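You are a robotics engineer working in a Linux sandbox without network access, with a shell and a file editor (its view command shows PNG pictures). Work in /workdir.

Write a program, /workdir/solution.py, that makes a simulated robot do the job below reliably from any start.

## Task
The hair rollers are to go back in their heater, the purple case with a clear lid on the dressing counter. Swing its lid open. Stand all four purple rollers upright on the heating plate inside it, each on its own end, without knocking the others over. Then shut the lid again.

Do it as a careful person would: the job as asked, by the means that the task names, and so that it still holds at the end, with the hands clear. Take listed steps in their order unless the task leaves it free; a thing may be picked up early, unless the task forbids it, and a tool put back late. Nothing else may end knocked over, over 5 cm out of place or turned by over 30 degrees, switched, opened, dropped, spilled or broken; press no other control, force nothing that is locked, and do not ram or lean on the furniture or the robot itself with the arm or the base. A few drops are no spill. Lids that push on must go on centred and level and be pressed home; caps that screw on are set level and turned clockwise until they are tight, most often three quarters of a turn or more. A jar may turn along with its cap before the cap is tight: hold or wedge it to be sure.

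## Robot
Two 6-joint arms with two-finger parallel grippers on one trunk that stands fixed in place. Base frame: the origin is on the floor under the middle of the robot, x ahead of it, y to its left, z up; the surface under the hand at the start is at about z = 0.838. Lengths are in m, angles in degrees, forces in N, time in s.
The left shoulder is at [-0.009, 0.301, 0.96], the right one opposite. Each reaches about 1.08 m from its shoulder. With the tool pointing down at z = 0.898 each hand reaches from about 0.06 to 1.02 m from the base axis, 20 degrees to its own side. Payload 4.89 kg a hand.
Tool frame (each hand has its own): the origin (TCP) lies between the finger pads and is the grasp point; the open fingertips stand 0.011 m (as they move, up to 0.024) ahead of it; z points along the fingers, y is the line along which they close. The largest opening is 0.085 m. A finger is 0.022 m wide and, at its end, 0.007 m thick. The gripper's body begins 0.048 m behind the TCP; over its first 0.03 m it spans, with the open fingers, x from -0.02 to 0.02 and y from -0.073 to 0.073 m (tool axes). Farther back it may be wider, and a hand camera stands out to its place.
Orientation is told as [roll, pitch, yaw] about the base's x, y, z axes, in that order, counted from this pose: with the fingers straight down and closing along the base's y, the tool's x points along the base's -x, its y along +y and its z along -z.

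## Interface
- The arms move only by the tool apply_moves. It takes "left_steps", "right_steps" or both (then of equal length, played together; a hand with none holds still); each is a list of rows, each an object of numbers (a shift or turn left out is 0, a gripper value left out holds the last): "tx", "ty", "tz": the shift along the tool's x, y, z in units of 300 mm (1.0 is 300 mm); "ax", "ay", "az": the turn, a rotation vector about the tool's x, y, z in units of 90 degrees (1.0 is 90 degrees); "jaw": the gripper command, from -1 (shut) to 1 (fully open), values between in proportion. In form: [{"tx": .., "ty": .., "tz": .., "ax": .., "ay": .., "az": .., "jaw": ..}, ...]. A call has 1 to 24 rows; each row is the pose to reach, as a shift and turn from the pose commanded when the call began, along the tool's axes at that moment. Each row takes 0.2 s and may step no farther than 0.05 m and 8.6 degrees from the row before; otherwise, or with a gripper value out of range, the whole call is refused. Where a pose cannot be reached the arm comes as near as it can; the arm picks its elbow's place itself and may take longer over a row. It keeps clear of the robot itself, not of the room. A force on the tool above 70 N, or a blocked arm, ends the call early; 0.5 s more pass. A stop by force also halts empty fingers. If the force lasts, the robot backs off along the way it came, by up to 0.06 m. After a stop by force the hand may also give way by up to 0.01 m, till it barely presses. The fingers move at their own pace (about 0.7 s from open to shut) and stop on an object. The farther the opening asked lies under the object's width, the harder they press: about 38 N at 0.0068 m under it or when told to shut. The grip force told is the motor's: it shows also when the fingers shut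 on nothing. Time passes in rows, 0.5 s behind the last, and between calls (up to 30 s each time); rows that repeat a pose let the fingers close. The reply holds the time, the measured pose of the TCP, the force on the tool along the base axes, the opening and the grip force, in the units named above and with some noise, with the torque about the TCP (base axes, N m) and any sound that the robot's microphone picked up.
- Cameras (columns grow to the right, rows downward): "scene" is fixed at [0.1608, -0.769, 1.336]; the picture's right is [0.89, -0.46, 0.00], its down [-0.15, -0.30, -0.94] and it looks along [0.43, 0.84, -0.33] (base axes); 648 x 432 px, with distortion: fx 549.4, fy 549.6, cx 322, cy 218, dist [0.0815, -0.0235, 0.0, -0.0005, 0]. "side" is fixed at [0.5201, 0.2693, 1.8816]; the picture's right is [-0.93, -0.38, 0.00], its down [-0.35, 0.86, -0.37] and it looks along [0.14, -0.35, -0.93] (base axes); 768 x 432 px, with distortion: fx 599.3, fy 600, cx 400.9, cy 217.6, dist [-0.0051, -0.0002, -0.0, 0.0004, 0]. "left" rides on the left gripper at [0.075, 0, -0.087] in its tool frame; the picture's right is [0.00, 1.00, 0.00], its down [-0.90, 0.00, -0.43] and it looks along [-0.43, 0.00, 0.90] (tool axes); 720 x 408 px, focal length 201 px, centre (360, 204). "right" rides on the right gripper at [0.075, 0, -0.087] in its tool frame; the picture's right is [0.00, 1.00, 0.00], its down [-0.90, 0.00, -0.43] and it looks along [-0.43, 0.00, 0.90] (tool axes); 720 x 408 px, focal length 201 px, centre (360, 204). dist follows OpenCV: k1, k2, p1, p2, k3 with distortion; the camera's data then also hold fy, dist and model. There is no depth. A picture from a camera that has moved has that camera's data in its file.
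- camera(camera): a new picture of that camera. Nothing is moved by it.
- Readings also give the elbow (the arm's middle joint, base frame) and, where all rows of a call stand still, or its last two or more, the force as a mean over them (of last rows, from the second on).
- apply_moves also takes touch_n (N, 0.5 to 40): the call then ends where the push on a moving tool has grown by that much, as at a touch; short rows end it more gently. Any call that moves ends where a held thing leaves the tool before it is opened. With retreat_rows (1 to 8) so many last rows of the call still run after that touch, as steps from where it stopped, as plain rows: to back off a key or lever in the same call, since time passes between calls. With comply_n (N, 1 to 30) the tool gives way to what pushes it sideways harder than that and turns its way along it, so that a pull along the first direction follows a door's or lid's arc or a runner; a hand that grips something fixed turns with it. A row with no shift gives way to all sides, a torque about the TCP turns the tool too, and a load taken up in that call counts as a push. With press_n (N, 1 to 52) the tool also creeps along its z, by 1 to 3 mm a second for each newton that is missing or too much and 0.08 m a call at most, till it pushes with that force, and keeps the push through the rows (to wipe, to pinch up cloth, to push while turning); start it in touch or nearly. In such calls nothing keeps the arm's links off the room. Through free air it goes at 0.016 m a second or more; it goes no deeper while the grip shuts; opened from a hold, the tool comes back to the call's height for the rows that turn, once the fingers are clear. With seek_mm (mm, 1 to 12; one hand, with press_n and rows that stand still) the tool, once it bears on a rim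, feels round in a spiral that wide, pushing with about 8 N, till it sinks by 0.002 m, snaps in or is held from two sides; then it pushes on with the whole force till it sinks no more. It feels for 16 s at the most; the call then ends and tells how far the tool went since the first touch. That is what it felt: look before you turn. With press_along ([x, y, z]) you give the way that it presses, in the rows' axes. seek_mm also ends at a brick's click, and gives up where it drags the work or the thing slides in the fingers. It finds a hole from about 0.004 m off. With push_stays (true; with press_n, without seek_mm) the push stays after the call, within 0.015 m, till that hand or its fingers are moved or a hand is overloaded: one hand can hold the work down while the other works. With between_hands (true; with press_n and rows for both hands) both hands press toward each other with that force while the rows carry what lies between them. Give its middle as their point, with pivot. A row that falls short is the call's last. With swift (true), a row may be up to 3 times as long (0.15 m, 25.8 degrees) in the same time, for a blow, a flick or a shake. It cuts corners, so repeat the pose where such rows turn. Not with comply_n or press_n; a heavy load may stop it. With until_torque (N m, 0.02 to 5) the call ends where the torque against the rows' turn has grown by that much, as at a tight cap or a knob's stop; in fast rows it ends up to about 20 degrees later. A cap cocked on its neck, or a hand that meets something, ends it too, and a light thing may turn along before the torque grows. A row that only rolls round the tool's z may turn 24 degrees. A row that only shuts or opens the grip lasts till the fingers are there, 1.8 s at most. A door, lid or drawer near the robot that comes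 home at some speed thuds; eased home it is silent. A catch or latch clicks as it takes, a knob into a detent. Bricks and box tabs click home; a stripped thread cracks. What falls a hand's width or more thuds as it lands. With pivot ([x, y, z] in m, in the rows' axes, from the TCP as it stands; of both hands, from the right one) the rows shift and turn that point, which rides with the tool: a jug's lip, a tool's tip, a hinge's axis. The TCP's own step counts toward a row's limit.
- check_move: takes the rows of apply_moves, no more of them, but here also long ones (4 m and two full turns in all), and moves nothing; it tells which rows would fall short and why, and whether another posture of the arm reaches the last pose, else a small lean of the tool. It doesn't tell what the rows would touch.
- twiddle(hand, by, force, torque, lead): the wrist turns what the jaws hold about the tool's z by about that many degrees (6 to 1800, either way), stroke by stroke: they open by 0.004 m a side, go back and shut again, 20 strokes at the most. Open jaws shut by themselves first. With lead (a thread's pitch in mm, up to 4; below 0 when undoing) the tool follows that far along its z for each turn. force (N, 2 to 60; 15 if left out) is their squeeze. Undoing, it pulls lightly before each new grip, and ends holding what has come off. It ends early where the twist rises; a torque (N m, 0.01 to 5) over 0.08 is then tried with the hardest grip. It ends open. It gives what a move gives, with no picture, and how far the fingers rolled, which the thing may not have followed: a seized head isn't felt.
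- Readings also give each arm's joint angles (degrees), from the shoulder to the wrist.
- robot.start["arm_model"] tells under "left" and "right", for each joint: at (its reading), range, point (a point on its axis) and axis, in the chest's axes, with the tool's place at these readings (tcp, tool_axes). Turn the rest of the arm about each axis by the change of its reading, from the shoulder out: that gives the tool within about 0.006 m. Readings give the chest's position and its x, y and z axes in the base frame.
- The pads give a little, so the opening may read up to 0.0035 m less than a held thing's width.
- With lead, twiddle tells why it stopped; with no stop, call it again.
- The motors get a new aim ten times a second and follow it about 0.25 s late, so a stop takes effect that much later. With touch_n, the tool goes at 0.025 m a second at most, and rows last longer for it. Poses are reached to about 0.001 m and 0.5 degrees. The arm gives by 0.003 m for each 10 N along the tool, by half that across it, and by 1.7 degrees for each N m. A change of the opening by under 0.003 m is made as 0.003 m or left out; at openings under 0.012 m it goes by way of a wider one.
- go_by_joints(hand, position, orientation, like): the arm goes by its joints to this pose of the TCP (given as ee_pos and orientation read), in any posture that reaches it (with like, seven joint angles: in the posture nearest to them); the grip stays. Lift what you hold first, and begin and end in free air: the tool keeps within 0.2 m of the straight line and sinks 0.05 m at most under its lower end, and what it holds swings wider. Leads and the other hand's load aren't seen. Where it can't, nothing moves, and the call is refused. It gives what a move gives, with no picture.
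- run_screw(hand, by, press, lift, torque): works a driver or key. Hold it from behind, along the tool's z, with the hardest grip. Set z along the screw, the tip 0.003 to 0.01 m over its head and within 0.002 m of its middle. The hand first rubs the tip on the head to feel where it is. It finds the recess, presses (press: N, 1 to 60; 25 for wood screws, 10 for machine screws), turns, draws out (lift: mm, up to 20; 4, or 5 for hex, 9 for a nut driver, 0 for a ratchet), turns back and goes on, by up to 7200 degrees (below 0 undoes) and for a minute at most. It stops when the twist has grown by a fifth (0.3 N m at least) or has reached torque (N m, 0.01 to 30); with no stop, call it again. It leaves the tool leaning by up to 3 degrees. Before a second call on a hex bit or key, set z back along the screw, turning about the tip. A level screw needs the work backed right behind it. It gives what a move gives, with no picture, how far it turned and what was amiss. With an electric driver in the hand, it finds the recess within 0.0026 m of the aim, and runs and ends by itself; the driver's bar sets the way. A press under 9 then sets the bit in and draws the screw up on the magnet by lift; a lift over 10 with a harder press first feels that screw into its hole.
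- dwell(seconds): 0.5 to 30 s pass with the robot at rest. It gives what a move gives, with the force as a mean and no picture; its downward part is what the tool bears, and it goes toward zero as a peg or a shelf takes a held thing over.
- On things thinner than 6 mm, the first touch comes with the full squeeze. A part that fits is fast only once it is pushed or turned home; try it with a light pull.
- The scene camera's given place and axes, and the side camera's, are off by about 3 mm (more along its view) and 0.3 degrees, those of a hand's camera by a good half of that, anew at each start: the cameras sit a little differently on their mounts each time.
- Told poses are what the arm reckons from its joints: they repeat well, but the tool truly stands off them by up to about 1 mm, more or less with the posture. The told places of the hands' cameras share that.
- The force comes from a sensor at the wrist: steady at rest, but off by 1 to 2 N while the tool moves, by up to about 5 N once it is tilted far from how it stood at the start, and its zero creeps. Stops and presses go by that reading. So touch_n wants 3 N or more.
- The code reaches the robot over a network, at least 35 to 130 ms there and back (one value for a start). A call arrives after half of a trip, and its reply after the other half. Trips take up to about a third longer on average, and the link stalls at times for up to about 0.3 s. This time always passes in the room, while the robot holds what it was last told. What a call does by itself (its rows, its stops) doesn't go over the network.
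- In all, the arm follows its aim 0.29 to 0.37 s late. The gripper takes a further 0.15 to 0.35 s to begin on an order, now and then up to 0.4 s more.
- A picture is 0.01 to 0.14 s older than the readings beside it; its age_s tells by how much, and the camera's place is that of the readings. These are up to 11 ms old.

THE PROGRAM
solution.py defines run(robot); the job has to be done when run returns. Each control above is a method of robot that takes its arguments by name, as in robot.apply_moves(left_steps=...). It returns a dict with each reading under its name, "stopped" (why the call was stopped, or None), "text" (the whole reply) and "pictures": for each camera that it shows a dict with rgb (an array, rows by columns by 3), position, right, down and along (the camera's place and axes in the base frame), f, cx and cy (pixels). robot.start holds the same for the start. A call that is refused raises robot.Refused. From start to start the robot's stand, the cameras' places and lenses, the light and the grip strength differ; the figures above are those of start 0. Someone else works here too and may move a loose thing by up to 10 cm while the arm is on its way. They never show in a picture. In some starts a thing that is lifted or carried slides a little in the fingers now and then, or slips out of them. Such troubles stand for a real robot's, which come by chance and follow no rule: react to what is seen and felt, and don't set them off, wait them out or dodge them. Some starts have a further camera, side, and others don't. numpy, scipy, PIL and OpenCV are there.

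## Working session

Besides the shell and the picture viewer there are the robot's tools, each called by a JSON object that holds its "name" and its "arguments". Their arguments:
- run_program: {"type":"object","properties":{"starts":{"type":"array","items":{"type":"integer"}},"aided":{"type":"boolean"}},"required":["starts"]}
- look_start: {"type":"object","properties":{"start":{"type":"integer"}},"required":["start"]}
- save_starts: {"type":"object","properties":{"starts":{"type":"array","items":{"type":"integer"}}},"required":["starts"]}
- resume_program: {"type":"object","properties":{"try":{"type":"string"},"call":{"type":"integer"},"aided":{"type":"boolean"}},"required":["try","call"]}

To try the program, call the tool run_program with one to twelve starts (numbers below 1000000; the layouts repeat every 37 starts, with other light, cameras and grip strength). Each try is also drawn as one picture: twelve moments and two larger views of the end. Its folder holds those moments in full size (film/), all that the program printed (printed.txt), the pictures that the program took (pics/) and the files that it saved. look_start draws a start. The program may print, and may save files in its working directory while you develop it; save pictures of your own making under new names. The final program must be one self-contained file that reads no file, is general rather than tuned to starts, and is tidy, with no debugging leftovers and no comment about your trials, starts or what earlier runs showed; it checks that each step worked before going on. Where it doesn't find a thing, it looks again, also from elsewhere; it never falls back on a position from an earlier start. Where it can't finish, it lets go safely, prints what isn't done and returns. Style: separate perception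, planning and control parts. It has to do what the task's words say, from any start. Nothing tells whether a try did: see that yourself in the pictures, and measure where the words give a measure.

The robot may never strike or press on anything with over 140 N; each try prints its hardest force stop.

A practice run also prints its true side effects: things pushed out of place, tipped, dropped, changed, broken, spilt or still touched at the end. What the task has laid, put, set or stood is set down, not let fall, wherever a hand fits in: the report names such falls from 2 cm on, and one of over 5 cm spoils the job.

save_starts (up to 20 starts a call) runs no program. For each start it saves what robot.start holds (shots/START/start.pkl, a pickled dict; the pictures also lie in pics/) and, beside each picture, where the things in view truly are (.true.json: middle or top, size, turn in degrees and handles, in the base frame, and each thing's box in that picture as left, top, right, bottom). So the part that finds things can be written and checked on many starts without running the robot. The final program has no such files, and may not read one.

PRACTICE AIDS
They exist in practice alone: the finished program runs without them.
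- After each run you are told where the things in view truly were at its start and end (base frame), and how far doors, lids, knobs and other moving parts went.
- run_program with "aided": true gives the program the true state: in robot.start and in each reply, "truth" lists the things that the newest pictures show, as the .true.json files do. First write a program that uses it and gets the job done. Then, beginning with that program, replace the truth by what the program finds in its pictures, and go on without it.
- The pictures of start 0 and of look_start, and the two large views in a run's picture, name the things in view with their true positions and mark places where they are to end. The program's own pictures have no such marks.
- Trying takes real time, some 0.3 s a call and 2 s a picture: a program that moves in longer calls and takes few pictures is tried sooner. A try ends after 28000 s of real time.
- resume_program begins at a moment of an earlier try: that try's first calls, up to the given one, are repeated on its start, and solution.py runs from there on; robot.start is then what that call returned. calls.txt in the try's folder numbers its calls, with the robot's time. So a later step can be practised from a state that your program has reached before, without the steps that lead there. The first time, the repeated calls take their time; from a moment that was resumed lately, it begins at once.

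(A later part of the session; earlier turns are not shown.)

{"name": "run_program", "arguments": {"starts": [14,15,16,17,18,19,20,21]}}

```text
start 14: the program ran to its end; ended at 207 s after 142 calls; force stops 0; side effects: none; picture: runs/008_start14/film.png
truly, at the start (base frame, m): heated roller set lid middle [0.849, -0.02, 0.952], turned to -0.0 degrees (shut 0.0, open 105.0); heated roller middle [0.515, 0.131, 0.87], turned -90.0 degrees; roller set's heating plate top [0.85, -0.02, 0.873], turned -90.0 degrees; heated roller middle [0.515, 0.031, 0.87], turned -90.0 degrees; heated roller middle [0.515, -0.069, 0.87], turned -90.0 degrees; heated roller middle [0.455, -0.149, 0.87], turned -90.0 degrees; UV steriliser start button middle [0.594, 0.2, 0.868], slid to -0.0 (shut 0.0, open 0.002)
truly, at the end (base frame, m): heated roller set lid middle [0.851, -0.021, 0.952], turned to -0.0 degrees (shut 0.0, open 105.0); heated roller middle [0.829, -0.042, 0.905], turned -90.0 degrees; roller set's heating plate top [0.852, -0.021, 0.873], turned -90.0 degrees; heated roller middle [0.876, 0.0, 0.905], turned -90.0 degrees; heated roller middle [0.875, -0.085, 0.905], turned -90.0 degrees; heated roller middle [0.828, 0.043, 0.905], turned -90.0 degrees; wax pot's bail middle [0.625, -0.53, 0.899], turned to -0.0 degrees (shut 0.0, open 180.0); steamer nozzle middle [0.746, -0.3, 1.003], turned to -0.0 degrees (shut 0.0, open 30.0); wax pot middle [0.66, -0.53, 0.871], turned -90.0 degrees; UV steriliser lid middle [0.649, 0.27, 0.905], turned to -0.0 degrees (shut 0.0, open 105.0)
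truly, parts that move: heated roller set lid turns from 0 (shut) to 105 (open) degrees: -0 at the start, -0 to 99.9 on the way, -0 at the end; UV steriliser start button slides from 0 (shut) to 2 (open) mm: -0 at the start, -0 to -0 on the way, -0 at the end; UV steriliser lid turns from 0 (shut) to 105 (open) degrees: -0 at the start, -0 to -0 on the way, -0 at the end; heated roller set switch turns from 0 (shut) to 14 (open) degrees: -0 at the start, -0 to -0 on the way, -0 at the end; ultrasonic cleaner lid turns from 0 (shut) to 105 (open) degrees: -0 at the start, -0 to -0 on the way, -0 at the end; ultrasonic cleaner start button slides from 0 (shut) to 2 (open) mm: -0 at the start, -0 to -0 on the way, -0 at the end; steamer nozzle turns from 0 (shut) to 30 (open) degrees: -0 at the start, -0 to -0 on the way, -0 at the end; facial steamer power button slides from 0 (shut) to 2 (open) mm: -0 at the start, -0 to -0 on the way, -0 at the end
TOUCH [-3.02434782e-02  9.43326566e-05  1.53900000e-01]
Done.

start 15: the program ran to its end; ended at 206 s after 142 calls; force stops 0; side effects: none; picture: runs/008_start15/film.png
truly, at the start (base frame, m): heated roller set lid middle [0.799, -0.02, 0.952], turned to -0.0 degrees (shut 0.0, open 105.0); heated roller middle [0.465, 0.131, 0.87], turned -90.0 degrees; roller set's heating plate top [0.8, -0.02, 0.873], turned -90.0 degrees; heated roller middle [0.465, 0.031, 0.87], turned -90.0 degrees; heated roller middle [0.465, -0.069, 0.87], turned -90.0 degrees; heated roller middle [0.405, -0.149, 0.87], turned -90.0 degrees; steamer nozzle middle [0.696, -0.3, 1.003], turned to -0.0 degrees (shut 0.0, open 30.0); UV steriliser start button middle [0.544, 0.2, 0.868], slid to -0.0 (shut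 0.0, open 0.002); UV steriliser lid middle [0.599, 0.27, 0.905], turned to -0.0 degrees (shut 0.0, open 105.0); facial steamer power button middle [0.72, -0.3, 0.928], slid to -0.0 (shut 0.0, open 0.002); UV steriliser middle [0.6, 0.27, 0.868], turned -90.0 degrees; make-up brush middle [0.624, 0.115, 0.849], turned -90.0 degrees; dental retainer middle [0.641, -0.186, 0.844], turned -70.0 degrees; silver bangle middle [0.58, -0.12, 0.842], turned -90.0 degrees; spectacles middle [0.63, -0.4, 0.848], turned -90.0 degrees; styling mousse can middle [0.914, -0.232, 1.337], turned -79.0 degrees
truly, at the end (base frame, m): heated roller set lid middle [0.8, -0.02, 0.952], turned to -0.0 degrees (shut 0.0, open 105.0); heated roller middle [0.778, -0.04, 0.905], turned -85.0 degrees; roller set's heating plate top [0.802, -0.02, 0.873], turned -90.0 degrees; heated roller middle [0.826, 0.002, 0.905], turned -90.0 degrees; heated roller middle [0.825, -0.082, 0.905], turned -90.0 degrees; heated roller middle [0.778, 0.044, 0.905], turned -90.0 degrees; wax pot's bail middle [0.575, -0.53, 0.899], turned to -0.0 degrees (shut 0.0, open 180.0); steamer nozzle middle [0.696, -0.3, 1.003], turned to -0.0 degrees (shut 0.0, open 30.0); wax pot middle [0.61, -0.53, 0.871], turned -90.0 degrees; UV steriliser lid middle [0.599, 0.27, 0.905], turned to -0.0 degrees (shut 0.0, open 105.0); spectacles middle [0.63, -0.4, 0.848], turned -90.0 degrees
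truly, parts that move: heated roller set lid turns from 0 (shut) to 105 (open) degrees: -0 at the start, -0 to 100.2 on the way, -0 at the end; steamer nozzle turns from 0 (shut) to 30 (open) degrees: -0 at the start, -0 to -0 on the way, -0 at the end; UV steriliser start button slides from 0 (shut) to 2 (open) mm: -0 at the start, -0 to -0 on the way, -0 at the end; UV steriliser lid turns from 0 (shut) to 105 (open) degrees: -0 at the start, -0 to -0 on the way, -0 at the end; facial steamer power button slides from 0 (shut) to 2 (open) mm: -0 at the start, -0 to -0 on the way, -0 at the end; wax pot's bail turns from 0 (shut) to 180 (open) degrees: -0 at the start, -0 to -0 on the way, -0 at the end; heated roller set switch turns from 0 (shut) to 14 (open) degrees: -0 at the start, -0 to -0 on the way, -0 at the end; ultrasonic cleaner lid turns from 0 (shut) to 105 (open) degrees: -0 at the start, -0 to -0 on the way, -0 at the end
TOUCH [-0.03024073 -0.00028245  0.1539    ]
Done.

start 16: the program ran to its end; ended at 213 s after 142 calls; force stops 0; side effects: none; picture: runs/008_start16/film.png
truly, at the start (base frame, m): heated roller set lid middle [0.849, -0.07, 0.952], turned to -0.0 degrees (shut 0.0, open 105.0); heated roller middle [0.515, 0.081, 0.87], turned -90.0 degrees; roller set's heating plate top [0.85, -0.07, 0.873], turned -90.0 degrees; heated roller middle [0.515, -0.019, 0.87], turned -90.0 degrees; heated roller middle [0.515, -0.119, 0.87], turned -90.0 degrees; heated roller middle [0.455, -0.199, 0.87], turned -90.0 degrees; steamer nozzle middle [0.746, -0.35, 1.003], turned to -0.0 degrees (shut 0.0, open 30.0); silver bangle middle [0.63, -0.17, 0.842], turned -90.0 degrees; facial steamer power button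 middle [0.77, -0.35, 0.928], slid to -0.0 (shut 0.0, open 0.002); dental retainer middle [0.691, -0.236, 0.844], turned -70.0 degrees; UV steriliser start button middle [0.594, 0.15, 0.868], slid to -0.0 (shut 0.0, open 0.002); spectacles middle [0.68, -0.45, 0.848], turned -90.0 degrees
truly, at the end (base frame, m): heated roller set lid middle [0.85, -0.07, 0.952], turned to -0.0 degrees (shut 0.0, open 105.0); heated roller middle [0.827, -0.091, 0.905], turned -90.0 degrees; roller set's heating plate top [0.851, -0.07, 0.873], turned -91.0 degrees; heated roller middle [0.874, -0.134, 0.905], turned -90.0 degrees; heated roller middle [0.875, -0.049, 0.905], turned -90.0 degrees; heated roller middle [0.828, -0.007, 0.905], turned -90.0 degrees; wax pot's bail middle [0.625, -0.58, 0.899], turned to -0.0 degrees (shut 0.0, open 180.0); steamer nozzle middle [0.746, -0.35, 1.003], turned to -0.0 degrees (shut 0.0, open 30.0); wax pot middle [0.66, -0.58, 0.871], turned -90.0 degrees
truly, parts that move: heated roller set lid turns from 0 (shut) to 105 (open) degrees: -0 at the start, -0 to 99.6 on the way, -0 at the end; steamer nozzle turns from 0 (shut) to 30 (open) degrees: -0 at the start, -0 to -0 on the way, -0 at the end; facial steamer power button slides from 0 (shut) to 2 (open) mm: -0 at the start, -0 to -0 on the way, -0 at the end; UV steriliser start button slides from 0 (shut) to 2 (open) mm: -0 at the start, -0 to -0 on the way, -0 at the end; heated roller set switch turns from 0 (shut) to 14 (open) degrees: -0 at the start, -0 to -0 on the way, -0 at the end; ultrasonic cleaner lid turns from 0 (shut) to 105 (open) degrees: -0 at the start, -0 to -0 on the way, -0 at the end; ultrasonic cleaner start button slides from 0 (shut) to 2 (open)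 mm: -0 at the start, -0 to -0 on the way, -0 at the end; UV steriliser lid turns from 0 (shut) to 105 (open) degrees: -0 at the start, -0 to -0 on the way, -0 at the end
TOUCH [-0.03008147  0.00024687  0.1539    ]
Done.

start 17: the program ran to its end; ended at 201 s after 142 calls; force stops 0; side effects: none; picture: runs/008_start17/film.png
truly, at the start (base frame, m): heated roller set lid middle [0.849, 0.03, 0.952], turned to -0.0 degrees (shut 0.0, open 105.0); heated roller middle [0.515, 0.181, 0.87], turned -90.0 degrees; roller set's heating plate top [0.85, 0.03, 0.873], turned -90.0 degrees; heated roller middle [0.515, 0.081, 0.87], turned -90.0 degrees; heated roller middle [0.515, -0.019, 0.87], turned -90.0 degrees; heated roller middle [0.455, -0.099, 0.87], turned -90.0 degrees
truly, at the end (base frame, m): heated roller set lid middle [0.852, 0.03, 0.952], turned to -0.0 degrees (shut 0.0, open 105.0); heated roller middle [0.829, 0.008, 0.905], turned -94.0 degrees; roller set's heating plate top [0.853, 0.03, 0.873], turned -90.0 degrees; heated roller middle [0.876, 0.051, 0.905], turned -90.0 degrees; heated roller middle [0.877, -0.034, 0.905], turned -99.0 degrees; heated roller middle [0.829, 0.092, 0.905], turned -90.0 degrees; wax pot's bail middle [0.625, -0.48, 0.899], turned to -0.0 degrees (shut 0.0, open 180.0); UV steriliser lid middle [0.649, 0.32, 0.905], turned to -0.0 degrees (shut 0.0, open 105.0); wax pot middle [0.66, -0.48, 0.871], turned -90.0 degrees
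truly, parts that move: heated roller set lid turns from 0 (shut) to 105 (open) degrees: -0 at the start, -0 to 100.5 on the way, -0 at the end; wax pot's bail turns from 0 (shut) to 180 (open) degrees: -0 at the start, -0 to -0 on the way, -0 at the end; heated roller set switch turns from 0 (shut) to 14 (open) degrees: -0 at the start, -0 to -0 on the way, -0 at the end; ultrasonic cleaner lid turns from 0 (shut) to 105 (open) degrees: -0 at the start, -0 to -0 on the way, -0 at the end; ultrasonic cleaner start button slides from 0 (shut) to 2 (open) mm: -0 at the start, -0 to -0 on the way, -0 at the end; steamer nozzle turns from 0 (shut) to 30 (open) degrees: -0 at the start, -0 to -0 on the way, -0 at the end; facial steamer power button slides from 0 (shut) to 2 (open) mm: -0 at the start, -0 to -0 on the way, -0 at the end; UV steriliser start button slides from 0 (shut) to 2 (open) mm: -0 at the start, -0 to -0 on the way, -0 at the end
TOUCH [-3.00553802e-02  7.87581408e-06  1.54100000e-01]
Done.

start 18: the program ran to its end; ended at 212 s after 142 calls; force stops 0; side effects: none; picture: runs/008_start18/film.png
truly, at the start (base frame, m): heated roller set lid middle [0.849, -0.02, 0.952], turned to -0.0 degrees (shut 0.0, open 105.0); heated roller middle [0.515, 0.131, 0.87], turned -90.0 degrees; roller set's heating plate top [0.85, -0.02, 0.873], turned -90.0 degrees; heated roller middle [0.515, 0.031, 0.87], turned -90.0 degrees; heated roller middle [0.515, -0.069, 0.87], turned -90.0 degrees; heated roller middle [0.455, -0.149, 0.87], turned -90.0 degrees; steamer nozzle middle [0.746, -0.3, 1.003], turned to -0.0 degrees (shut 0.0, open 30.0); UV steriliser start button middle [0.594, 0.2, 0.868], slid to -0.0 (shut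 0.0, open 0.002); facial steamer power button middle [0.77, -0.3, 0.928], slid to -0.0 (shut 0.0, open 0.002); UV steriliser lid middle [0.649, 0.27, 0.905], turned to -0.0 degrees (shut 0.0, open 105.0); silver bangle middle [0.63, -0.12, 0.842], turned -90.0 degrees; dental retainer middle [0.691, -0.186, 0.844], turned -70.0 degrees; spectacles middle [0.68, -0.4, 0.848], turned -90.0 degrees; UV steriliser middle [0.65, 0.27, 0.868], turned -90.0 degrees; wax pot's bail middle [0.625, -0.53, 0.899], turned to -0.0 degrees (shut 0.0, open 180.0)
truly, at the end (base frame, m): heated roller set lid middle [0.85, -0.021, 0.952], turned to -0.0 degrees (shut 0.0, open 105.0); heated roller middle [0.827, -0.042, 0.905], turned -89.0 degrees; roller set's heating plate top [0.851, -0.021, 0.873], turned -90.0 degrees; heated roller middle [0.875, 0.001, 0.905], turned -90.0 degrees; heated roller middle [0.875, -0.085, 0.905], turned -90.0 degrees; heated roller middle [0.826, 0.042, 0.905], turned -89.0 degrees; wax pot's bail middle [0.625, -0.53, 0.899], turned to -0.0 degrees (shut 0.0, open 180.0); steamer nozzle middle [0.746, -0.3, 1.003], turned to -0.0 degrees (shut 0.0, open 30.0); wax pot middle [0.66, -0.53, 0.871], turned -90.0 degrees; UV steriliser lid middle [0.649, 0.27, 0.905], turned to -0.0 degrees (shut 0.0, open 105.0)
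truly, parts that move: heated roller set lid turns from 0 (shut) to 105 (open) degrees: -0 at the start, -0 to 100.1 on the way, -0 at the end; steamer nozzle turns from 0 (shut) to 30 (open) degrees: -0 at the start, -0 to -0 on the way, -0 at the end; UV steriliser start button slides from 0 (shut) to 2 (open) mm: -0 at the start, -0 to -0 on the way, -0 at the end; facial steamer power button slides from 0 (shut) to 2 (open) mm: -0 at the start, -0 to -0 on the way, -0 at the end; UV steriliser lid turns from 0 (shut) to 105 (open) degrees: -0 at the start, -0 to -0 on the way, -0 at the end; wax pot's bail turns from 0 (shut) to 180 (open) degrees: -0 at the start, -0 to -0 on the way, -0 at the end; heated roller set switch turns from 0 (shut) to 14 (open) degrees: -0 at the start, -0 to -0 on the way, -0 at the end; ultrasonic cleaner lid turns from 0 (shut) to 105 (open) degrees: -0 at the start, -0 to -0 on the way, -0 at the end
TOUCH [-0.03041211  0.00040318  0.1542    ]
Done.

start 19: the program ran to its end; ended at 199 s after 142 calls; force stops 0; side effects: none; picture: runs/008_start19/film.png
truly, at the start (base frame, m): heated roller set lid middle [0.799, -0.02, 0.952], turned to -0.0 degrees (shut 0.0, open 105.0); heated roller middle [0.465, 0.131, 0.87], turned -90.0 degrees; roller set's heating plate top [0.8, -0.02, 0.873], turned -90.0 degrees; heated roller middle [0.465, 0.031, 0.87], turned -90.0 degrees; heated roller middle [0.465, -0.069, 0.87], turned -90.0 degrees; heated roller middle [0.405, -0.149, 0.87], turned -90.0 degrees; steamer nozzle middle [0.696, -0.3, 1.003], turned to -0.0 degrees (shut 0.0, open 30.0); facial steamer power button middle [0.72, -0.3, 0.928], slid to -0.0 (shut 0.0, open 0.002); dental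 retainer middle [0.641, -0.186, 0.844], turned -70.0 degrees; spectacles middle [0.63, -0.4, 0.848], turned -90.0 degrees; silver bangle middle [0.58, -0.12, 0.842], turned -90.0 degrees; wax pot's bail middle [0.575, -0.53, 0.899], turned to -0.0 degrees (shut 0.0, open 180.0); styling mousse can middle [0.914, -0.232, 1.337], turned -79.0 degrees; facial steamer middle [0.795, -0.3, 0.933], turned -90.0 degrees
truly, at the end (base frame, m): heated roller set lid middle [0.798, -0.02, 0.952], turned to -0.0 degrees (shut 0.0, open 105.0); heated roller middle [0.775, -0.041, 0.905], turned -90.0 degrees; roller set's heating plate top [0.799, -0.02, 0.873], turned -90.0 degrees; heated roller middle [0.823, 0.002, 0.905], turned -90.0 degrees; heated roller middle [0.823, -0.083, 0.905], turned -90.0 degrees; heated roller middle [0.774, 0.043, 0.905], turned -90.0 degrees; wax pot's bail middle [0.575, -0.53, 0.899], turned to -0.0 degrees (shut 0.0, open 180.0); steamer nozzle middle [0.696, -0.3, 1.003], turned to -0.0 degrees (shut 0.0, open 30.0); wax pot middle [0.61, -0.53, 0.871], turned -90.0 degrees; UV steriliser lid middle [0.599, 0.27, 0.905], turned to -0.0 degrees (shut 0.0, open 105.0); spectacles middle [0.63, -0.4, 0.848], turned -90.0 degrees
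truly, parts that move: heated roller set lid turns from 0 (shut) to 105 (open) degrees: -0 at the start, -0 to 99.6 on the way, -0 at the end; steamer nozzle turns from 0 (shut) to 30 (open) degrees: -0 at the start, -0 to -0 on the way, -0 at the end; facial steamer power button slides from 0 (shut) to 2 (open) mm: -0 at the start, -0 to -0 on the way, -0 at the end; wax pot's bail turns from 0 (shut) to 180 (open) degrees: -0 at the start, -0 to -0 on the way, -0 at the end; UV steriliser lid turns from 0 (shut) to 105 (open) degrees: -0 at the start, -0 to -0 on the way, -0 at the end; heated roller set switch turns from 0 (shut) to 14 (open) degrees: -0 at the start, -0 to -0 on the way, -0 at the end; ultrasonic cleaner lid turns from 0 (shut) to 105 (open) degrees: -0 at the start, -0 to -0 on the way, -0 at the end; ultrasonic cleaner start button slides from 0 (shut) to 2 (open) mm: -0 at the start, -0 to -0 on the way, -0 at the end
TOUCH [-2.98692493e-02 -6.65870899e-05  1.54000000e-01]
Done.

start 20: the program ran to its end; ended at 200 s after 142 calls; force stops 0; side effects: none; picture: runs/008_start20/film.png
truly, at the start (base frame, m): heated roller set lid middle [0.849, -0.07, 0.952], turned to -0.0 degrees (shut 0.0, open 105.0); heated roller middle [0.515, 0.081, 0.87], turned -90.0 degrees; roller set's heating plate top [0.85, -0.07, 0.873], turned -90.0 degrees; heated roller middle [0.515, -0.019, 0.87], turned -90.0 degrees; heated roller middle [0.515, -0.119, 0.87], turned -90.0 degrees; heated roller middle [0.455, -0.199, 0.87], turned -90.0 degrees; UV steriliser start button middle [0.593, 0.15, 0.868], slid to -0.0 (shut 0.0, open 0.002); UV steriliser lid middle [0.649, 0.22, 0.905], turned to -0.0 degrees (shut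 0.0, open 105.0)
truly, at the end (base frame, m): heated roller set lid middle [0.853, -0.068, 0.952], turned to -0.0 degrees (shut 0.0, open 105.0); heated roller middle [0.829, -0.089, 0.905], turned -90.0 degrees; roller set's heating plate top [0.854, -0.068, 0.873], turned -90.0 degrees; heated roller middle [0.877, -0.131, 0.905], turned -90.0 degrees; heated roller middle [0.878, -0.047, 0.905], turned -90.0 degrees; heated roller middle [0.83, -0.005, 0.905], turned -90.0 degrees; wax pot's bail middle [0.625, -0.58, 0.899], turned to -0.0 degrees (shut 0.0, open 180.0); steamer nozzle middle [0.746, -0.35, 1.003], turned to -0.0 degrees (shut 0.0, open 30.0); wax pot middle [0.66, -0.58, 0.871], turned -90.0 degrees
truly, parts that move: heated roller set lid turns from 0 (shut) to 105 (open) degrees: -0 at the start, -0 to 100.6 on the way, -0 at the end; UV steriliser start button slides from 0 (shut) to 2 (open) mm: -0 at the start, -0 to -0 on the way, -0 at the end; UV steriliser lid turns from 0 (shut) to 105 (open) degrees: -0 at the start, -0 to -0 on the way, -0 at the end; heated roller set switch turns from 0 (shut) to 14 (open) degrees: -0 at the start, -0 to -0 on the way, -0 at the end; ultrasonic cleaner lid turns from 0 (shut) to 105 (open) degrees: -0 at the start, -0 to -0 on the way, -0 at the end; ultrasonic cleaner start button slides from 0 (shut) to 2 (open) mm: -0 at the start, -0 to -0 on the way, -0 at the end; steamer nozzle turns from 0 (shut) to 30 (open) degrees: -0 at the start, -0 to -0 on the way, -0 at the end; facial steamer power button slides from 0 (shut) to 2 (open) mm: -0 at the start, -0 to -0 on the way, -0 at the end
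TOUCH [-0.03033559 -0.00061244  0.1541    ]
Done.

start 21: the program ran to its end; ended at 212 s after 142 calls; force stops 0; side effects: none; picture: runs/008_start21/film.png
truly, at the start (base frame, m): heated roller set lid middle [0.849, 0.03, 0.952], turned to -0.0 degrees (shut 0.0, open 105.0); heated roller middle [0.515, 0.181, 0.87], turned -90.0 degrees; roller set's heating plate top [0.85, 0.03, 0.873], turned -90.0 degrees; heated roller middle [0.515, 0.081, 0.87], turned -90.0 degrees; heated roller middle [0.515, -0.019, 0.87], turned -90.0 degrees; heated roller middle [0.455, -0.099, 0.87], turned -90.0 degrees; steamer nozzle middle [0.746, -0.25, 1.003], turned to -0.0 degrees (shut 0.0, open 30.0); facial steamer power button middle [0.77, -0.25, 0.928], slid to -0.0 (shut 0.0, open 0.002); UV steriliser lid middle [0.649, 0.32, 0.905], turned to -0.0 degrees (shut 0.0, open 105.0); UV steriliser start button middle [0.594, 0.25, 0.868], slid to -0.0 (shut 0.0, open 0.002); silver bangle middle [0.63, -0.07, 0.842], turned -90.0 degrees; dental retainer middle [0.691, -0.136, 0.844], turned -70.0 degrees; spectacles middle [0.68, -0.35, 0.848], turned -90.0 degrees; UV steriliser middle [0.65, 0.32, 0.868], turned -90.0 degrees; wax pot's bail middle [0.625, -0.48, 0.899], turned to -0.0 degrees (shut 0.0, open 180.0); facial steamer middle [0.845, -0.25, 0.933], turned -90.0 degrees
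truly, at the end (base frame, m): heated roller set lid middle [0.851, 0.03, 0.952], turned to -0.0 degrees (shut 0.0, open 105.0); heated roller middle [0.829, 0.009, 0.905], turned -90.0 degrees; roller set's heating plate top [0.852, 0.03, 0.873], turned -90.0 degrees; heated roller middle [0.876, 0.051, 0.905], turned -89.0 degrees; heated roller middle [0.877, -0.034, 0.905], turned -90.0 degrees; heated roller middle [0.829, 0.093, 0.905], turned -89.0 degrees; wax pot's bail middle [0.625, -0.48, 0.899], turned to -0.0 degrees (shut 0.0, open 180.0); UV steriliser lid middle [0.649, 0.32, 0.905], turned to -0.0 degrees (shut 0.0, open 105.0); wax pot middle [0.66, -0.48, 0.871], turned -90.0 degrees
truly, parts that move: heated roller set lid turns from 0 (shut) to 105 (open) degrees: -0 at the start, -0 to 100.5 on the way, -0 at the end; steamer nozzle turns from 0 (shut) to 30 (open) degrees: -0 at the start, -0 to -0 on the way, -0 at the end; facial steamer power button slides from 0 (shut) to 2 (open) mm: -0 at the start, -0 to -0 on the way, -0 at the end; UV steriliser lid turns from 0 (shut) to 105 (open) degrees: -0 at the start, -0 to -0 on the way, -0 at the end; UV steriliser start button slides from 0 (shut) to 2 (open) mm: -0 at the start, -0 to -0 on the way, -0 at the end; wax pot's bail turns from 0 (shut) to 180 (open) degrees: -0 at the start, -0 to -0 on the way, -0 at the end; ultrasonic cleaner lid turns from 0 (shut) to 105 (open) degrees: -0 at the start, -0 to -0 on the way, -0 at the end; heated roller set switch turns from 0 (shut) to 14 (open) degrees: -0 at the start, -0 to -0 on the way, -0 at the end
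TOUCH [-0.02995746  0.00035655  0.1549    ]
Done.
```

```bash
cd /workdir && for s in 14 15 16 17 18 19 20 21; do echo -n "$s lid: "; grep -E 'find_lid' runs/008_start$s/trace.txt | sed -E 's/.*Case\(([^ ]*) ([^ ]*) [^ ]* ([^)]*)\).*/\3/; s/.*None.*/None/' | tr '\n' ' '; echo -n ' | held: '; grep find_held runs/008_start$s/trace.txt | sed -E 's/.*R\(.*t=([0-9]+).*q=([0-9.]+) exp.*/\1:\2/' | tr '\n' ' '; echo -n ' | n: ';  grep find_rollers runs/008_start$s/trace.txt | awk '{n=gsub(/R\(/,"");printf n" "}'; echo; done; grep -h -i sound runs/008_start*/trace.txt | cut -c1-260 | head; sed -n 1,22p runs/008_start17/trace.txt | cut -c1-170;  tail -32 runs/008_start17/trace.txt | cut -c1-170
```

```text
14 lid: 0.3 0.0 103.0 101.4 100.1 101.0 104.4 1.1 2.0  | held: 2:0.98 3:0.84 3:0.97 2:0.80 3:0.90 1:0.78 8:0.96 1:0.68  | n: 0 4 1 3 2 2 3 1 4 
15 lid: 0.6 0.1 102.2 101.2 27.0 103.6 102.0 1.3 2.0  | held: 1:0.99 2:0.86 1:0.98 3:0.86 1:0.94 2:0.81 0:0.98 0:0.77  | n: 0 4 1 3 2 2 3 1 4 
16 lid: 0.6 0.1 101.5 102.0 24.2 99.1 102.8 1.5 2.1  | held: 1:0.97 2:0.86 2:0.97 3:0.89 0:0.96 1:0.84 1:0.97 1:0.81  | n: 0 4 1 3 2 2 3 1 4 
17 lid: 0.4 -0.4 102.6 101.2 101.3 100.7 103.3 1.7 2.5  | held: 2:0.99 2:0.88 1:0.99 2:0.85 6:0.92 8:0.79 2:0.98 3:0.73  | n: 0 4 1 3 2 2 3 1 4 
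18 lid: 0.3 0.3 101.9 99.9 101.1 102.5 103.3 0.7 1.5  | held: 2:0.98 1:0.85 1:0.98 2:0.85 1:0.92 1:0.80 2:0.95 1:0.76  | n: 0 4 1 3 2 2 3 1 4 
19 lid: 0.1 -0.2 101.5 98.3 101.4 99.0 103.1 0.7 1.3  | held: 3:0.98 9:0.84 2:0.97 10:0.83 1:0.90 9:0.79 6:0.96 6:0.72  | n: 0 4 1 3 2 2 3 1 4 
20 lid: 0.3 0.1 104.8 101.1 99.7 101.8 104.0 2.0 2.5  | held: 2:0.98 3:0.82 2:0.98 3:0.79 2:0.91 1:0.73 1:0.94 0:0.72  | n: 0 4 1 3 2 2 3 1 4 
21 lid: 0.7 0.6 104.8 103.8 99.3 102.5 103.9 1.6 2.0  | held: 1:0.99 3:0.82 1:0.99 4:0.82 1:0.91 1:0.76 1:0.97 0:0.73  | n: 0 4 1 3 2 2 3 1 4 
       find_case Case(0.8530 0.0270 0.7 0.0) q=0.96   1.6s
1    r 3.9 [0.4193, -0.4808, 1.2177] [0.1, 0.0, -0.1] F [0.1, 0.4, 1.5] op 0.0605 0.0   
2    l 7.8 [0.7882, 0.0712, 1.0624] [-0.1, -15.1, 0.5] F [-0.6, -0.4, 0.0] op 0.0605 0.0   
3 pic 0 inspect_case 
4    l 9.4 [0.788, -0.0191, 1.0631] [0.4, -15.0, 0.9] F [-0.5, 0.0, -0.1] op 0.0605 0.1   
5 pic 1 inspect_case 
       find_case Case(0.8506 0.0293 0.0 0.0) q=0.81   0.4s
6    l 11.6 [0.6887, 0.0294, 0.9904] [-0.5, -45.0, 0.4] F [-0.2, -1.8, -0.2] op 0.0605 0.2   
7 pic 2 swing_lid 
       find_lid Case(0.8506 0.0293 0.0 0.4)   0.2s
8    l 16.1 [0.7535, 0.029, 0.9292] [0.4, -44.8, -0.6] F [-0.8, -1.8, 0.3] op 0.0605 0.1 {'touch_n': 4.0}  
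9 pic 3 swing_lid 
       find_lid Case(0.8506 0.0300 0.0 -0.4)   0.1s
10    l 18.2 [0.7535, 0.0293, 0.9294] [0.3, -44.8, -0.5] F [-1.0, -1.5, 0.2] op 0.0399 26.2   
11    l 23.7 [0.9172, 0.0301, 1.0792] [-0.4, -36.6, 0.5] F [-1.8, -3.6, -0.4] op 0.0399 25.4   
12    l 24.8 [0.9389, 0.0299, 1.077] [-0.1, -35.4, -0.2] F [-1.1, 0.4, 0.4] op 0.0399 25.3   
13    l 26.2 [0.9389, 0.0297, 1.0769] [0.5, -35.4, -0.5] F [-0.6, -0.9, -0.2] op 0.0605 0.0   
14 pic 4 swing_lid 
       find_lid Case(0.8506 0.0298 0.0 102.6)   0.3s
15    l 28.1 [0.8738, 0.0295, 1.0954] [-0.2, -35.6, 0.3] F [0.1, -1.4, -0.4] op 0.0605 0.2   
16 pic 5 swing_lid 
       find_lid Case(0.8506 0.0289 0.0 101.2)   0.2s
119    l 163.6 [0.7496, 0.0993, 1.0728] [-0.2, -54.8, 0.4] F [0.3, -2.4, 0.0] op 0.0609 0.0   
120 pic 41 shut_lid.swing_lid 
       find_lid Case(0.8506 0.0289 0.2 101.3)   0.6s
121    l 166.1 [0.8741, 0.0301, 1.0962] [0.5, -35.4, 0.1] F [-0.4, -0.9, 0.0] op 0.0605 0.0   
122 pic 42 shut_lid.swing_lid 
       find_lid Case(0.8506 0.0293 0.2 100.7)   0.2s
123    l 169.9 [0.9381, 0.0296, 1.0766] [-0.1, -35.4, 0.0] F [-0.5, -1.3, -0.2] op 0.0605 0.1 {'touch_n': 4.0}  
124 pic 43 shut_lid.swing_lid 
       find_lid Case(0.8506 0.0293 0.2 103.3)   0.6s
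125    l 172.6 [0.9381, 0.0296, 1.0767] [-0.1, -35.5, 0.0] F [0.0, -1.5, -0.2] op 0.0399 25.4   
126    l 178.1 [0.7531, 0.0291, 0.9412] [0.1, -44.4, 0.2] F [-4.2, 0.6, 1.5] op 0.0399 25.5   
127    l 179.0 [0.7534, 0.0292, 0.9311] [-0.2, -45.2, 0.3] F [-6.1, -2.2, 0.4] op 0.0399 25.0   
128    l 180.7 [0.7536, 0.0293, 0.9306] [-0.1, -45.3, 0.3] F [-0.3, -1.9, 0.4] op 0.0605 0.2   
129 pic 44 shut_lid.swing_lid 
       find_lid Case(0.8506 0.0293 0.2 1.7)   0.2s
130    l 182.7 [0.6902, 0.0289, 0.9921] [-0.3, -45.0, 0.3] F [-0.2, -1.4, 0.0] op 0.0605 0.1   
131 pic 45 shut_lid.swing_lid 
       find_lid Case(0.8506 0.0296 0.2 2.5)   0.1s
132    l 183.7 [0.6904, 0.0288, 1.013] [-0.2, -44.9, 0.3] F [-0.6, -1.8, -0.2] op 0.0605 0.2   
133    l 185.4 [0.8209, 0.0296, 1.0377] [0.3, -19.7, 0.0] F [-0.9, -0.6, -0.5] op 0.0 18.6   
134    l 188.2 [0.8206, 0.0295, 0.9921] [-0.1, -20.2, 0.1] F [-0.3, -0.8, 1.3] op 0.0 16.0 {'touch_n': 4.0} stopped in row 12 (left hand): the force on the tool changed b
135    l 189.3 [0.8205, 0.0295, 0.9921] [-0.1, -20.2, 0.1] F [-0.5, -0.7, 0.7] op 0.0 16.2 {'touch_n': 4.0} stopped in row 2 (left hand): the force on the tool changed by
>>> TOUCH [-3.00553802e-02  7.87581408e-06  1.54100000e-01]
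136    l 191.9 [0.8204, 0.0296, 0.992] [-0.2, -20.5, 0.2] F [-1.1, -0.2, 7.8] op 0.0 15.9 {'press_n': 8}  
137    l 193.0 [0.8208, 0.0294, 1.0335] [-0.2, -19.9, 0.2] F [-0.4, -0.9, -0.7] op 0.0 19.2   
138    l 194.3 [0.7856, 0.0741, 1.0639] [0.1, -14.7, 0.1] F [-0.4, -0.4, -0.4] op 0.0598 0.1   
139 pic 46 shut_lid.inspect_case 
140    l 196.0 [0.7858, -0.0163, 1.0623] [0.2, -15.1, 0.0] F [-0.1, -0.1, -0.5] op 0.0598 0.0   
141 pic 47 shut_lid.inspect_case 
       find_case Case(0.8537 0.0290 0.2 0.5) q=0.76   0.3s
142    l 201.1 [0.4176, 0.4784, 1.2171] [-0.2, -0.1, 0.1] F [-0.2, -0.1, -0.6] op 0.0598 0.1   
>>> Done.
```

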